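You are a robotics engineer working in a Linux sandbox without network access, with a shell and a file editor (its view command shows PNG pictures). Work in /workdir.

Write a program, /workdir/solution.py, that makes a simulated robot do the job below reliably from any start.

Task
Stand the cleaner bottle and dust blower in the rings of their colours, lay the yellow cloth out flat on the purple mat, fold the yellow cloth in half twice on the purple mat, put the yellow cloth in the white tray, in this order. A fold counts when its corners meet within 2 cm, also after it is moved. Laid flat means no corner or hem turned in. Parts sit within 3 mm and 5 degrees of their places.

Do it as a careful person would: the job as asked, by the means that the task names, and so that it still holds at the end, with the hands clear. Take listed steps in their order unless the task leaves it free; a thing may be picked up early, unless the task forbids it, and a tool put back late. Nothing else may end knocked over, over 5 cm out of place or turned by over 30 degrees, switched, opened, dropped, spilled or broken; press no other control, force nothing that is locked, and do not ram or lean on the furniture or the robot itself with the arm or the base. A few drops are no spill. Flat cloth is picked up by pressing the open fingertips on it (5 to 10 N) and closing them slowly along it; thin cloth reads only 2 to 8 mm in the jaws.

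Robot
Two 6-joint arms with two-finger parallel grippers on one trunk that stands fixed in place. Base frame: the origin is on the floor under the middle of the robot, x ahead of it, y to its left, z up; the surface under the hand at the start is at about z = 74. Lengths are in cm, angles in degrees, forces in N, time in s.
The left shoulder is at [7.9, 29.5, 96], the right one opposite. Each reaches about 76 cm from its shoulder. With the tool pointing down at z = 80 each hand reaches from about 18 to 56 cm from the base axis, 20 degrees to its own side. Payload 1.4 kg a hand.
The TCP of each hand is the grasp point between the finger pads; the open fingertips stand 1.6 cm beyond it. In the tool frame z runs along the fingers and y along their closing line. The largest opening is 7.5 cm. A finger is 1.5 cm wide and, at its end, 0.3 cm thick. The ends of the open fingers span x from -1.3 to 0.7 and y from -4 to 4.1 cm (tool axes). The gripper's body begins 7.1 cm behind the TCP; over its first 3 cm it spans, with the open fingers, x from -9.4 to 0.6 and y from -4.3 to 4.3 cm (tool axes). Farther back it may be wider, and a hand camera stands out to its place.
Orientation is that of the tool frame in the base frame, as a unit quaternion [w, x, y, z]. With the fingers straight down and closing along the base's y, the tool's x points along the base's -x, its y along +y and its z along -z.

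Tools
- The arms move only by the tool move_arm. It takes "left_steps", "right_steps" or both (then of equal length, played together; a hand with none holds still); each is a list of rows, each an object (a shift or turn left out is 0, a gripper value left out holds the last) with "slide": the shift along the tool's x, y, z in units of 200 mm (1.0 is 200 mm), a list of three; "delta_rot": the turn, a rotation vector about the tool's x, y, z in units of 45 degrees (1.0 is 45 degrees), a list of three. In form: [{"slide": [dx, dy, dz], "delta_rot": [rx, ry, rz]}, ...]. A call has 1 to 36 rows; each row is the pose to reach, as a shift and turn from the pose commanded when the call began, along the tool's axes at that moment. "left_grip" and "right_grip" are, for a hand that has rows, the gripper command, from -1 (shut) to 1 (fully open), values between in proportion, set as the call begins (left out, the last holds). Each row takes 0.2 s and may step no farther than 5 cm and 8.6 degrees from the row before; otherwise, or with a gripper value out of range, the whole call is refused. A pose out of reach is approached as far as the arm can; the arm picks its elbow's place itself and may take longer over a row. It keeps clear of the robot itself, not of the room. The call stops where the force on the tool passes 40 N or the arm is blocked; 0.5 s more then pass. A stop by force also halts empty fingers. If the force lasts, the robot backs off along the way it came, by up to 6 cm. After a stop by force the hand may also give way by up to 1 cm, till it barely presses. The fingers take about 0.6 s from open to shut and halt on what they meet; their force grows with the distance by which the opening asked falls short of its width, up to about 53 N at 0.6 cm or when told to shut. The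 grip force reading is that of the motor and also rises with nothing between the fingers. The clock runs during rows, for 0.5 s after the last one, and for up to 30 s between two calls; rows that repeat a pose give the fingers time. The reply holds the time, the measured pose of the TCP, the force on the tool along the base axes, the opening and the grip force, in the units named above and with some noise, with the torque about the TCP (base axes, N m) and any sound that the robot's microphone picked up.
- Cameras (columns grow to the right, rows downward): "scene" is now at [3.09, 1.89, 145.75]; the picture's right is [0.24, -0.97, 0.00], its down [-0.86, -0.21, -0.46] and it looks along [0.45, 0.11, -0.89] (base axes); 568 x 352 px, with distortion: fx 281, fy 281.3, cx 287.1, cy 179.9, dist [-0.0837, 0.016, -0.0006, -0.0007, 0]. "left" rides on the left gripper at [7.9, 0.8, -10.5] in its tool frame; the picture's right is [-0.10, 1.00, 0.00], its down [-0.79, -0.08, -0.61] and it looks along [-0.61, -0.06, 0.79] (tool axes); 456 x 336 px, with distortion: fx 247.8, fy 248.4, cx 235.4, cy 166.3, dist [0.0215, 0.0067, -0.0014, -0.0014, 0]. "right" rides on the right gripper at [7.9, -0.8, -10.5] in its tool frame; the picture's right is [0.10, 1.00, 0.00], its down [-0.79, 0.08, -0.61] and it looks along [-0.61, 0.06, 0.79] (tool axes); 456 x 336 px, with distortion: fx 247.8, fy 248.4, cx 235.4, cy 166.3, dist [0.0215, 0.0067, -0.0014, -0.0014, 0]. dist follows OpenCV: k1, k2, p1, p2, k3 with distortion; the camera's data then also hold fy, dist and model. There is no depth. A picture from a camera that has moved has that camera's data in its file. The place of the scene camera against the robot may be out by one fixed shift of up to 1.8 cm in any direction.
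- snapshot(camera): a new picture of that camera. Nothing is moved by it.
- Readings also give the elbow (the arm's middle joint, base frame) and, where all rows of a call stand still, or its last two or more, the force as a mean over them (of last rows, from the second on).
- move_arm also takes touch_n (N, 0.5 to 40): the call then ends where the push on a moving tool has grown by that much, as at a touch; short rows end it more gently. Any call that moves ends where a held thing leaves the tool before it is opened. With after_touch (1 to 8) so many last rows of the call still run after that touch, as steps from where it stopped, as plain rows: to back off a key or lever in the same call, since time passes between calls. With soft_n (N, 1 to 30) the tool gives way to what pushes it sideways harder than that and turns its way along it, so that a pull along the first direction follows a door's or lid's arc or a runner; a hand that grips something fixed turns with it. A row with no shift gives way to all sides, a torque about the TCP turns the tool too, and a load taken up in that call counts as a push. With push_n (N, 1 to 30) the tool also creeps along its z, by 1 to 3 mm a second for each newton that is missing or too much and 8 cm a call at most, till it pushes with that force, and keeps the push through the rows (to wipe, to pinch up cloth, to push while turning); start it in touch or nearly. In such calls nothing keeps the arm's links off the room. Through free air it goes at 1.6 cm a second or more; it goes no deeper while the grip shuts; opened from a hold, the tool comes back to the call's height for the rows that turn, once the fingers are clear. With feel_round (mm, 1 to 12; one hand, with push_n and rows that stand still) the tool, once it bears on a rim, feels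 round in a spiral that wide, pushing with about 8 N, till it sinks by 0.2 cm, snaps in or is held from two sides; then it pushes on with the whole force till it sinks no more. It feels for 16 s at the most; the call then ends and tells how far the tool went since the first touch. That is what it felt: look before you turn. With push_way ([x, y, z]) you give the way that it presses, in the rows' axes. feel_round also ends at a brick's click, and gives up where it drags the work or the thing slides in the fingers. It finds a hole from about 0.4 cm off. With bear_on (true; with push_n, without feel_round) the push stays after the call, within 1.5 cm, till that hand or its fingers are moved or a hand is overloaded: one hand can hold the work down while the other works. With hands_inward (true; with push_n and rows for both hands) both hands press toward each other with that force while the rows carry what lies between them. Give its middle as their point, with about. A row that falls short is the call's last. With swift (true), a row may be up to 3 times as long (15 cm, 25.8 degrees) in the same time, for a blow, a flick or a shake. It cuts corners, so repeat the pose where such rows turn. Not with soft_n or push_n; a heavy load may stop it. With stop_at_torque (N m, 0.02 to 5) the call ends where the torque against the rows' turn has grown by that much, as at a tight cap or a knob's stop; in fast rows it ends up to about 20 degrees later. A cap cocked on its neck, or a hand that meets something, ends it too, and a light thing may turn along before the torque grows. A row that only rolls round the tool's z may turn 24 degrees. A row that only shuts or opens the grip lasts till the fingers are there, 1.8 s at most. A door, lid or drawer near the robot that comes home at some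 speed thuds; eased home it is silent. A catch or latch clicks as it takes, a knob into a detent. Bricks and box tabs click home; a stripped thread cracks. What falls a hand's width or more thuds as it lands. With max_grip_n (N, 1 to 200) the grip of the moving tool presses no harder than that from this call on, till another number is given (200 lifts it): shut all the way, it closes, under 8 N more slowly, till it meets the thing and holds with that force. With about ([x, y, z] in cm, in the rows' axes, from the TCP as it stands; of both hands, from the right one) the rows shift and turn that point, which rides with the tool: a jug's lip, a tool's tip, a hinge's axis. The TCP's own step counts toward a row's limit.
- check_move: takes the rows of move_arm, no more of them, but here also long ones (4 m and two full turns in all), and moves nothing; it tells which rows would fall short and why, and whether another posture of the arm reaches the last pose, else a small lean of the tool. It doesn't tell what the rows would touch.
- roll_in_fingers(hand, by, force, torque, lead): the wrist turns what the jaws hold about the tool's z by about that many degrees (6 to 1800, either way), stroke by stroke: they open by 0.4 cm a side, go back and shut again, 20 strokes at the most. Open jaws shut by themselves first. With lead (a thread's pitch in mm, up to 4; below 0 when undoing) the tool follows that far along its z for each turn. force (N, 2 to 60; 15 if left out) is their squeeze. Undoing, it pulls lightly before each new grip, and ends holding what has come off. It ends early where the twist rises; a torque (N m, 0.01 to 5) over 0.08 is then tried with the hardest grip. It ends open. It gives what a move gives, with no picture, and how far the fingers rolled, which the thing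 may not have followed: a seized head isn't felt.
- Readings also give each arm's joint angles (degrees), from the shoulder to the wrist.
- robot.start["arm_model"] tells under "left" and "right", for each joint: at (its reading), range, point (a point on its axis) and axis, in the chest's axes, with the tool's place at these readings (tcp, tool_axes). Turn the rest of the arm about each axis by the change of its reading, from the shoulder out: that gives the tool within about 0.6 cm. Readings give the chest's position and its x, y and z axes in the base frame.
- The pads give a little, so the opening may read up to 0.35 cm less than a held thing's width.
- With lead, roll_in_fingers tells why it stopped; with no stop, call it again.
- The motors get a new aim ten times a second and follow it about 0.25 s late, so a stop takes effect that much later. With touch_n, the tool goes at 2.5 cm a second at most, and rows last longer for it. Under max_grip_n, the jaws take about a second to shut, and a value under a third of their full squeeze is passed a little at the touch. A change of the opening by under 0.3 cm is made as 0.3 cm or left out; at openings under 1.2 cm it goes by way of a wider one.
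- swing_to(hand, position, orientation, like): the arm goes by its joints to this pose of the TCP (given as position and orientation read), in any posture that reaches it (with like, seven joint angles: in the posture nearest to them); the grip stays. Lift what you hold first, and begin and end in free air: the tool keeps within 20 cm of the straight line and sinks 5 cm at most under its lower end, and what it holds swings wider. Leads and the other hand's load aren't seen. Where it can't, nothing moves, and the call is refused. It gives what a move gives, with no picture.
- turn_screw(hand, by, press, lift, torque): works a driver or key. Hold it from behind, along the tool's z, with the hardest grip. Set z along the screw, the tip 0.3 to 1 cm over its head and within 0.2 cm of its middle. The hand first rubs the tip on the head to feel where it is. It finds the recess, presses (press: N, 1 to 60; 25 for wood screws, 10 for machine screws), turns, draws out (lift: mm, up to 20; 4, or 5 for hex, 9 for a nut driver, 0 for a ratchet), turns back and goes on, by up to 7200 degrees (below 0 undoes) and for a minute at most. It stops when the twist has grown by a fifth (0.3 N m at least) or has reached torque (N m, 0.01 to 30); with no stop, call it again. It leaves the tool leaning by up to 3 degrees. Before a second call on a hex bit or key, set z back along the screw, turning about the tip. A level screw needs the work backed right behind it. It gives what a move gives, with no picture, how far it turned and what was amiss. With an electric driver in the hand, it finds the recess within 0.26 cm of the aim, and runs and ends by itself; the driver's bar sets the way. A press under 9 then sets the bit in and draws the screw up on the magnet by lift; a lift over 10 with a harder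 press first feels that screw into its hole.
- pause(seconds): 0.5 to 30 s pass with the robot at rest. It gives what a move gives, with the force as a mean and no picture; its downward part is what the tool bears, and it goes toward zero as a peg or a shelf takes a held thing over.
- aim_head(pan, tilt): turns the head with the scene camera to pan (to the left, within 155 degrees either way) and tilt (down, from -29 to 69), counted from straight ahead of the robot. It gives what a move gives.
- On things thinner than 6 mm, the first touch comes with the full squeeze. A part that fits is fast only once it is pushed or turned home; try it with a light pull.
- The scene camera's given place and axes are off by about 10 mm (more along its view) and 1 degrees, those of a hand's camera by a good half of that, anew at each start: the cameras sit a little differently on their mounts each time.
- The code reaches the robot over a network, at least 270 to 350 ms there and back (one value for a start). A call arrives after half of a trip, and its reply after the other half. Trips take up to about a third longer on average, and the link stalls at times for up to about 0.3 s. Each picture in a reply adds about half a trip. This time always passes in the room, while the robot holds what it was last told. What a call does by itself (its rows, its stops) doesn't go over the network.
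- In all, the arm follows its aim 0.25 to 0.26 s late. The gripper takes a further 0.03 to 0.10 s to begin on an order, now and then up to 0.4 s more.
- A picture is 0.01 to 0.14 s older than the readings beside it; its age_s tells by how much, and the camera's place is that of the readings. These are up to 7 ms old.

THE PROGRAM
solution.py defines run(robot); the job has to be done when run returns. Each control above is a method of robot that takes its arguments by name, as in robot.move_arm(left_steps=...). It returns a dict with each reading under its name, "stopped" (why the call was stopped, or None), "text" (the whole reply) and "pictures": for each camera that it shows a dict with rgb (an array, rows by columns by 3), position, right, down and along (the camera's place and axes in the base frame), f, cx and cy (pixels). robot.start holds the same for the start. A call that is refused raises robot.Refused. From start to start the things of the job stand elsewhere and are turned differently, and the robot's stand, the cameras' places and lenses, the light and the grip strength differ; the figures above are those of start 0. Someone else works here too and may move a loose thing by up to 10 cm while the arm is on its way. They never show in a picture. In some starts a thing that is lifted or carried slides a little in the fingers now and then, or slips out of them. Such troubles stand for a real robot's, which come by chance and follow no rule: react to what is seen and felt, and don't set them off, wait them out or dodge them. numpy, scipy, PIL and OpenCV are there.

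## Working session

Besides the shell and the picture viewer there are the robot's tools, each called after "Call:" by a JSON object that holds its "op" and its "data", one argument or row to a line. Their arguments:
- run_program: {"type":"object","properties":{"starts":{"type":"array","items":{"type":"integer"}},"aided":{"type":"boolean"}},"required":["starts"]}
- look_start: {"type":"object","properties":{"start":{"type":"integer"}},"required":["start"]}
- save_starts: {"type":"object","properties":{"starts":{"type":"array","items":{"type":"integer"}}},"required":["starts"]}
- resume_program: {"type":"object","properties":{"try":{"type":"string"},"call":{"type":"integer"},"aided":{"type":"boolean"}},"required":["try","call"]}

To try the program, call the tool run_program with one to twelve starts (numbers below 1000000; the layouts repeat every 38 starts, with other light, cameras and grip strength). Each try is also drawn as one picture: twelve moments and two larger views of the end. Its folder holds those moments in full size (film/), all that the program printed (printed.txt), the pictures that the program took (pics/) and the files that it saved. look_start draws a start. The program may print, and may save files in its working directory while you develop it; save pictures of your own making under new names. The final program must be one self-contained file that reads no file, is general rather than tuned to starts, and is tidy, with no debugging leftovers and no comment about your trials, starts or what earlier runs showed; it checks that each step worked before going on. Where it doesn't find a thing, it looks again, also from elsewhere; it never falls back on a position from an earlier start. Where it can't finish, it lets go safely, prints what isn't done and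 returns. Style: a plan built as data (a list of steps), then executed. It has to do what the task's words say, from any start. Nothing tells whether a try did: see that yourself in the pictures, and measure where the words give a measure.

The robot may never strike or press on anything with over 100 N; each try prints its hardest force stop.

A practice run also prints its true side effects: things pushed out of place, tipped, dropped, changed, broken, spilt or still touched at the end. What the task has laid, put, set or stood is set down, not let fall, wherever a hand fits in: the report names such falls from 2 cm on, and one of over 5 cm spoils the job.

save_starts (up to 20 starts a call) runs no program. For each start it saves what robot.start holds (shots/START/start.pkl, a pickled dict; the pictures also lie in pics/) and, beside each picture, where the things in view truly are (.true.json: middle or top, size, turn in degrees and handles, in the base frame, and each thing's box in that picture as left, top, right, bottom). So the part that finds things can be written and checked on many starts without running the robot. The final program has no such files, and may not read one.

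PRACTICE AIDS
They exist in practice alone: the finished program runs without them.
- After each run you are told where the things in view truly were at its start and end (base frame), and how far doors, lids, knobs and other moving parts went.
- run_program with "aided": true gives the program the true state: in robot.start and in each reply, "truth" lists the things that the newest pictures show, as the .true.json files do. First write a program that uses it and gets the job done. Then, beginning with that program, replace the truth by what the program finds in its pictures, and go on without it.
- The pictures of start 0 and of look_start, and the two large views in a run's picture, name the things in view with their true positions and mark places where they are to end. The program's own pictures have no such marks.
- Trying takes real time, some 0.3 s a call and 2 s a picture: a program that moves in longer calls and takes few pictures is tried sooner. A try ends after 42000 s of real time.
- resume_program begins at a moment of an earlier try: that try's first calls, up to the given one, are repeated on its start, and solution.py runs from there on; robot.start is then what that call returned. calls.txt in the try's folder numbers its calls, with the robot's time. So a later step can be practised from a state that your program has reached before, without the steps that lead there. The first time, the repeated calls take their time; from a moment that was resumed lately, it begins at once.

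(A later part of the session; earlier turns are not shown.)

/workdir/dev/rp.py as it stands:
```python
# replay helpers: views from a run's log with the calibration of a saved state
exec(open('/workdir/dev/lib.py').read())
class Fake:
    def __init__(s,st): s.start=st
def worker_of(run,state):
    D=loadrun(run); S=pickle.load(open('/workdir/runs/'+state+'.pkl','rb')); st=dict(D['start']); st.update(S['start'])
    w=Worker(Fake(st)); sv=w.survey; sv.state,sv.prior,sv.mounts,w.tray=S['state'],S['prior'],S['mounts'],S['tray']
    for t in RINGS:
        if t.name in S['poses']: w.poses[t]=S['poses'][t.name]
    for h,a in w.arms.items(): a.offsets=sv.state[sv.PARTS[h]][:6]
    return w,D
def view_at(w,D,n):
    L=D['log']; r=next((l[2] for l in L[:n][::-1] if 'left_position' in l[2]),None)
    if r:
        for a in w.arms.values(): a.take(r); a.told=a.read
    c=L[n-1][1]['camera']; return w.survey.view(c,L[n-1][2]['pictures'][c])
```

```bash
cd /workdir && grep -h "<zed>\|-- lay (" runs/153_start*/dbg.txt | cut -c1-200; cat dev/tv.py | head -50
```

```text
[348] -- lay (1.00, 8.00, False) t=846
[356]   <zed> t=870 open 0.31 top 5.0 (36.9 -8.4 0.5) (50.1 21.8 0.1) (42.5 11.0 0.1) (47.6 -15.8 1.3) sides [32.9 13.2 27.3 13. ]
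[481] -- lay (1.00, 8.00, False) t=1220
[489]   <zed> t=1244 open 0.42 top 3.4 (43.8 -14.2 0.8) (43.2 19.6 0.1) (36.5 23.0 0.1) (35.4 -9.6 0.1) sides [33.8  7.5 32.6  9.6]
[212] -- lay (-1.00, 8.00, False) t=483
[220]   <zed> t=508 open 0.64 top 2.5 (37.3 -17.5 0.7) (61.3 -18.5 0.1) (61.8 16.7 0.2) (40.3 16.3 0.1) sides [24.  35.2 21.5 33.9]
[177] -- lay (-1.00, 8.00, False) t=377
[185]   <zed> t=403 open 0.58 top 3.2 (38.7 13.0 0.1) (42.0 -20.4 0.1) (62.0 -20.8 0.7) (60.3 11.8 0.1) sides [33.5 20.  32.6 21.6]
[543] -- lay (-1.00, 8.80, False) t=1233
[551]   <zed> t=1257 open 0.54 top 2.2 (58.5 14.9 0.5) (60.9 -19.5 1.5) (42.3 -21.2 0.4) (40.0 10.5 1.5) sides [34.5 18.7 31.8 19.1]
[153] -- lay (-1.00, 8.00, False) t=313
[161]   <zed> t=338 open 0.55 top 2.7 (61.2 -17.2 0.9) (58.6 15.6 0.1) (40.6 17.9 0.1) (41.2 -16.1 0.1) sides [32.9 18.2 34.  20.1]
[386] -- lay (-1.00, 8.00, False) t=847
[394]   <zed> t=872 open 0.57 top 2.4 (59.2 17.8 0.1) (61.5 -16.1 0.9) (40.4 -16.9 1.6) (41.3 15.4 1.1) sides [34.  21.1 32.3 18.1]
[288] -- lay (-1.00, 8.00, False) t=718
[296]   <zed> t=743 open 0.62 top 2.7 (39.7 -21.6 0.6) (63.2 -19.5 0.1) (61.1 14.6 0.1) (39.8 11.6 1.5) sides [23.7 34.2 21.5 33.2]
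[185] -- lay (-1.00, 8.00, False) t=404
[193]   <zed> t=430 open 0.58 top 2.2 (61.5 -17.6 0.1) (41.2 -16.0 0.1) (40.3 17.1 0.7) (60.7 16.8 2.2) sides [20.4 33.1 20.5 34.5]
[435] -- lay (-1.00, 8.00, False) t=957
[443]   <zed> t=982 open 0.58 top 2.8 (39.7 -17.8 0.8) (61.0 -15.6 1.4) (59.6 18.3 0.1) (41.8 16.5 0.6) sides [21.4 33.9 17.9 34.4]
[473] -- lay (-1.00, 9.60, False) t=1047
[481]   <zed> t=1072 open 0.37 top 4.4 (45.9 -22.3 0.6) (57.8 -6.4 1.4) (49.2 21.4 0.2) (55.8 6.2 1.7) sides [19.9 29.1 16.6 30.2]
[573] -- lay (1.00, 8.00, False) t=1318
[581]   <zed> t=1342 open 0.33 top 2.8 (37.0 -14.5 0.5) (48.8 -16.1 0.1) (39.4 14.6 0.1) (42.7 18.5 0.1) sides [11.9 32.1  5.1 33.4]
[427] -- lay (-1.00, 8.00, False) t=1103
[435]   <zed> t=1128 open 0.55 top 2.6 (58.0 -13.5 2.1) (39.7 -13.7 0.4) (40.3 20.0 0.1) (58.0 17.6 2.0) sides [18.4 33.7 18.  31.1]
[181] -- lay (-1.00, 8.00, False) t=378
[189]   <zed> t=403 open 0.57 top 2.9 (61.4 22.4 0.4) (60.7 -12.2 1.3) (42.0 -13.2 0.7) (40.3 21.2 0.4) sides [34.6 18.7 34.4 21.1]
[432] -- lay (-1.00, 8.00, False) t=919
[440]   <zed> t=944 open 0.58 top 2.2 (63.4 -10.7 0.1) (58.9 22.5 0.1) (40.9 21.6 0.1) (40.4 -12.6 0.9) sides [33.5 18.  34.2 23.1]
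[663] -- lay (-1.00, 8.00, False) t=1450
[671]   <zed> t=1475 open 0.60 top 2.6 (41.2 -13.2 0.6) (63.1 -10.4 0.4) (59.5 24.1 0.1) (40.4 21.3 0.1) sides [22.  34.6 19.4 34.5]
[701] -- lay (1.00, 8.00, False) t=1538
[709]   <zed> t=1562 open 0.60 top 2.9 (27.2 -14.1 0.1) (48.2 -12.6 0.2) (48.2 21.0 0.2) (26.8 20.1 0.1) sides [21.  33.6 21.4 34.2]
[165] -- lay (-1.00, 8.00, False) t=350
[173]   <zed> t=376 open 0.61 top 2.8 (61.2 -20.3 0.7) (40.3 -17.8 1.1) (39.9 16.7 1.8) (63.5 13.9 0.4) sides [21.  34.4 23.7 34.3]
[469] -- lay (-1.00, 9.60, False) t=1076
[477]   <zed> t=1100 open 0.52 top 2.9 (42.5 -19.7 1.2) (42.5 13.4 1.0) (57.2 19.5 0.2) (62.4 -15.3 0.4) sides [33.1 15.9 35.1 20.4]
[162] -- lay (-1.00, 8.00, False) t=328
[170]   <zed> t=353 open 0.63 top 2.1 (61.6 -18.9 0.5) (63.1 15.9 0.1) (41.1 17.8 0.5) (39.6 -16.8 0.1) sides [34.8 22.2 34.6 22.1]
[420] -- lay (1.00, 8.00, False) t=922
[428]   <zed> t=946 open 0.48 top 2.6 (32.2 -14.9 0.1) (37.1 19.2 2.2) (42.7 14.9 0.1) (50.9 -17.6 0.1) sides [34.5  7.4 33.4 18.9]
[235] -- lay (-1.00, 8.00, False) t=450
[243]   <zed> t=475 open 0.59 top 1.6 (61.1 -18.9 0.6) (61.4 16.2 0.1) (40.4 17.1 0.1) (42.6 -16.6 0.6) sides [35.1 21.  33.7 18.6]
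[499] -- lay (-1.00, 8.00, False) t=1009
[507]   <zed> t=1034 open 0.63 top 1.9 (61.0 16.8 1.0) (60.5 -17.6 1.1) (39.9 -18.1 0.1) (39.6 15.0 1.3) sides [34.4 20.6 33.1 21.5]
[421] -- lay (-1.00, 8.00, False) t=1082
[429]   <zed> t=1108 open 0.56 top 2.5 (60.3 -14.3 2.2) (41.1 -11.2 0.1) (41.5 20.6 0.5) (60.1 16.9 1.6) sides [19.6 31.8 19.  31.2]
# usage: tv.py [xscale] [ccols] run[:n,n] ... [tags]: rectified top views (scene) and hand pictures
exec(open('/workdir/dev/rp.py').read())
scale=1;cols=6;MARK=False;W=24;runs=[];filt=[];K=6.5
for a in sys.argv[1:]:
    if a[0]=='x' and a[1] in '.0123': scale=float(a[1:])
    elif a[0]=='c' and a[1:].isdigit(): cols=int(a[1:])
    elif a=='mark': MARK=True
    elif a[0]=='w' and a[1:].isdigit(): W=int(a[1:])
    elif '_start' in a: runs.append(a)
    else: filt.append(a)
ims=[];labs=[]
for spec in runs:
    run,_,ns=spec.partition(':'); p=f'/workdir/runs/{run}/state.txt'
    w,D=worker_of(run,open(p).read() if os.path.exists(p) else run+'/stood'); L=D['log']
    for tag,n in D['extra']:
        c=L[n-1][1]['camera']
        if ns:
            if str(n) not in ns.split(','): continue
        elif filt and not any((f==tag+':'+c or f==tag or (f.endswith('*') and tag.startswith(f[:-1])) or f==':'+c) for f in filt): continue
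        v=view_at(w,D,n); N=int(48*K*scale)
        if c=='scene':
            R=turn([0,0,w.survey.mat_yaw])[:2,:2]; u=np.linspace(W,-W,N); g=np.stack(np.meshgrid(u,u,indexing='ij'),-1)@R.T+R@[46.5,0]+[0,0]
            yl=np.argwhere(v.colour('yellow'))[:,::-1]; P=v.on_plane(yl,w.table)[:,:2]; P=P[(np.abs(w.survey.to_mat(P))<[35,50]).all(1)]
            if len(P)>100: g=g-R@[46.5,0]+np.round((np.percentile(P,1,0)+np.percentile(P,99,0))/2)
            im=cv2.remap(v.rgb,v.project(at(g,w.table+.2)).astype(np.float32),None,cv2.INTER_CUBIC)
            T=L[n-1][2].get('truth',[]); cl=next((t for t in T if 'cloth' in t['name']),None); tm=next((t for l in [D['start']]+[x[2] for x in L] for t in l.get('truth',[]) if 'mat' in t['name'] and 'top' in t),None)
            if MARK and cl:
                for C in np.array(cl['own_corners']):
                    p=at(C[:2]-tm['top'][:2]+w.survey.mat_middle,C[2]-74+w.table); xy=v.on_plane(v.project(p[None]),w.table+.2)[0,:2]; r,cc=(W-(xy-g.mean((0,1)))@R)/(2*W)*N
                    cv2.circle(im,(int(cc),int(r)),4,(255,0,0) if C[2]>74.25 else (0,0,255),1)
        else: im=cv2.resize(np.ascontiguousarray(v.rgb[::-1,::-1][:,60:396]),(N,N),interpolation=cv2.INTER_AREA)
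        im=np.clip(im*(215/max(np.percentile(im[...,0],95),60)),0,255).astype(np.uint8)
        ims.append(im); labs.append(f'{run.replace("_start"," s")} {n} {tag}')
mont(ims,'/workdir/view/a.png',cols,1,labs)
```

```bash
cd /workdir && python dev/tv.py x.6 c10 w30 153_start13 153_start35 trail:scene rough:scene zed stretched 2>&1 | tail -2
```

```text
(no output)
```

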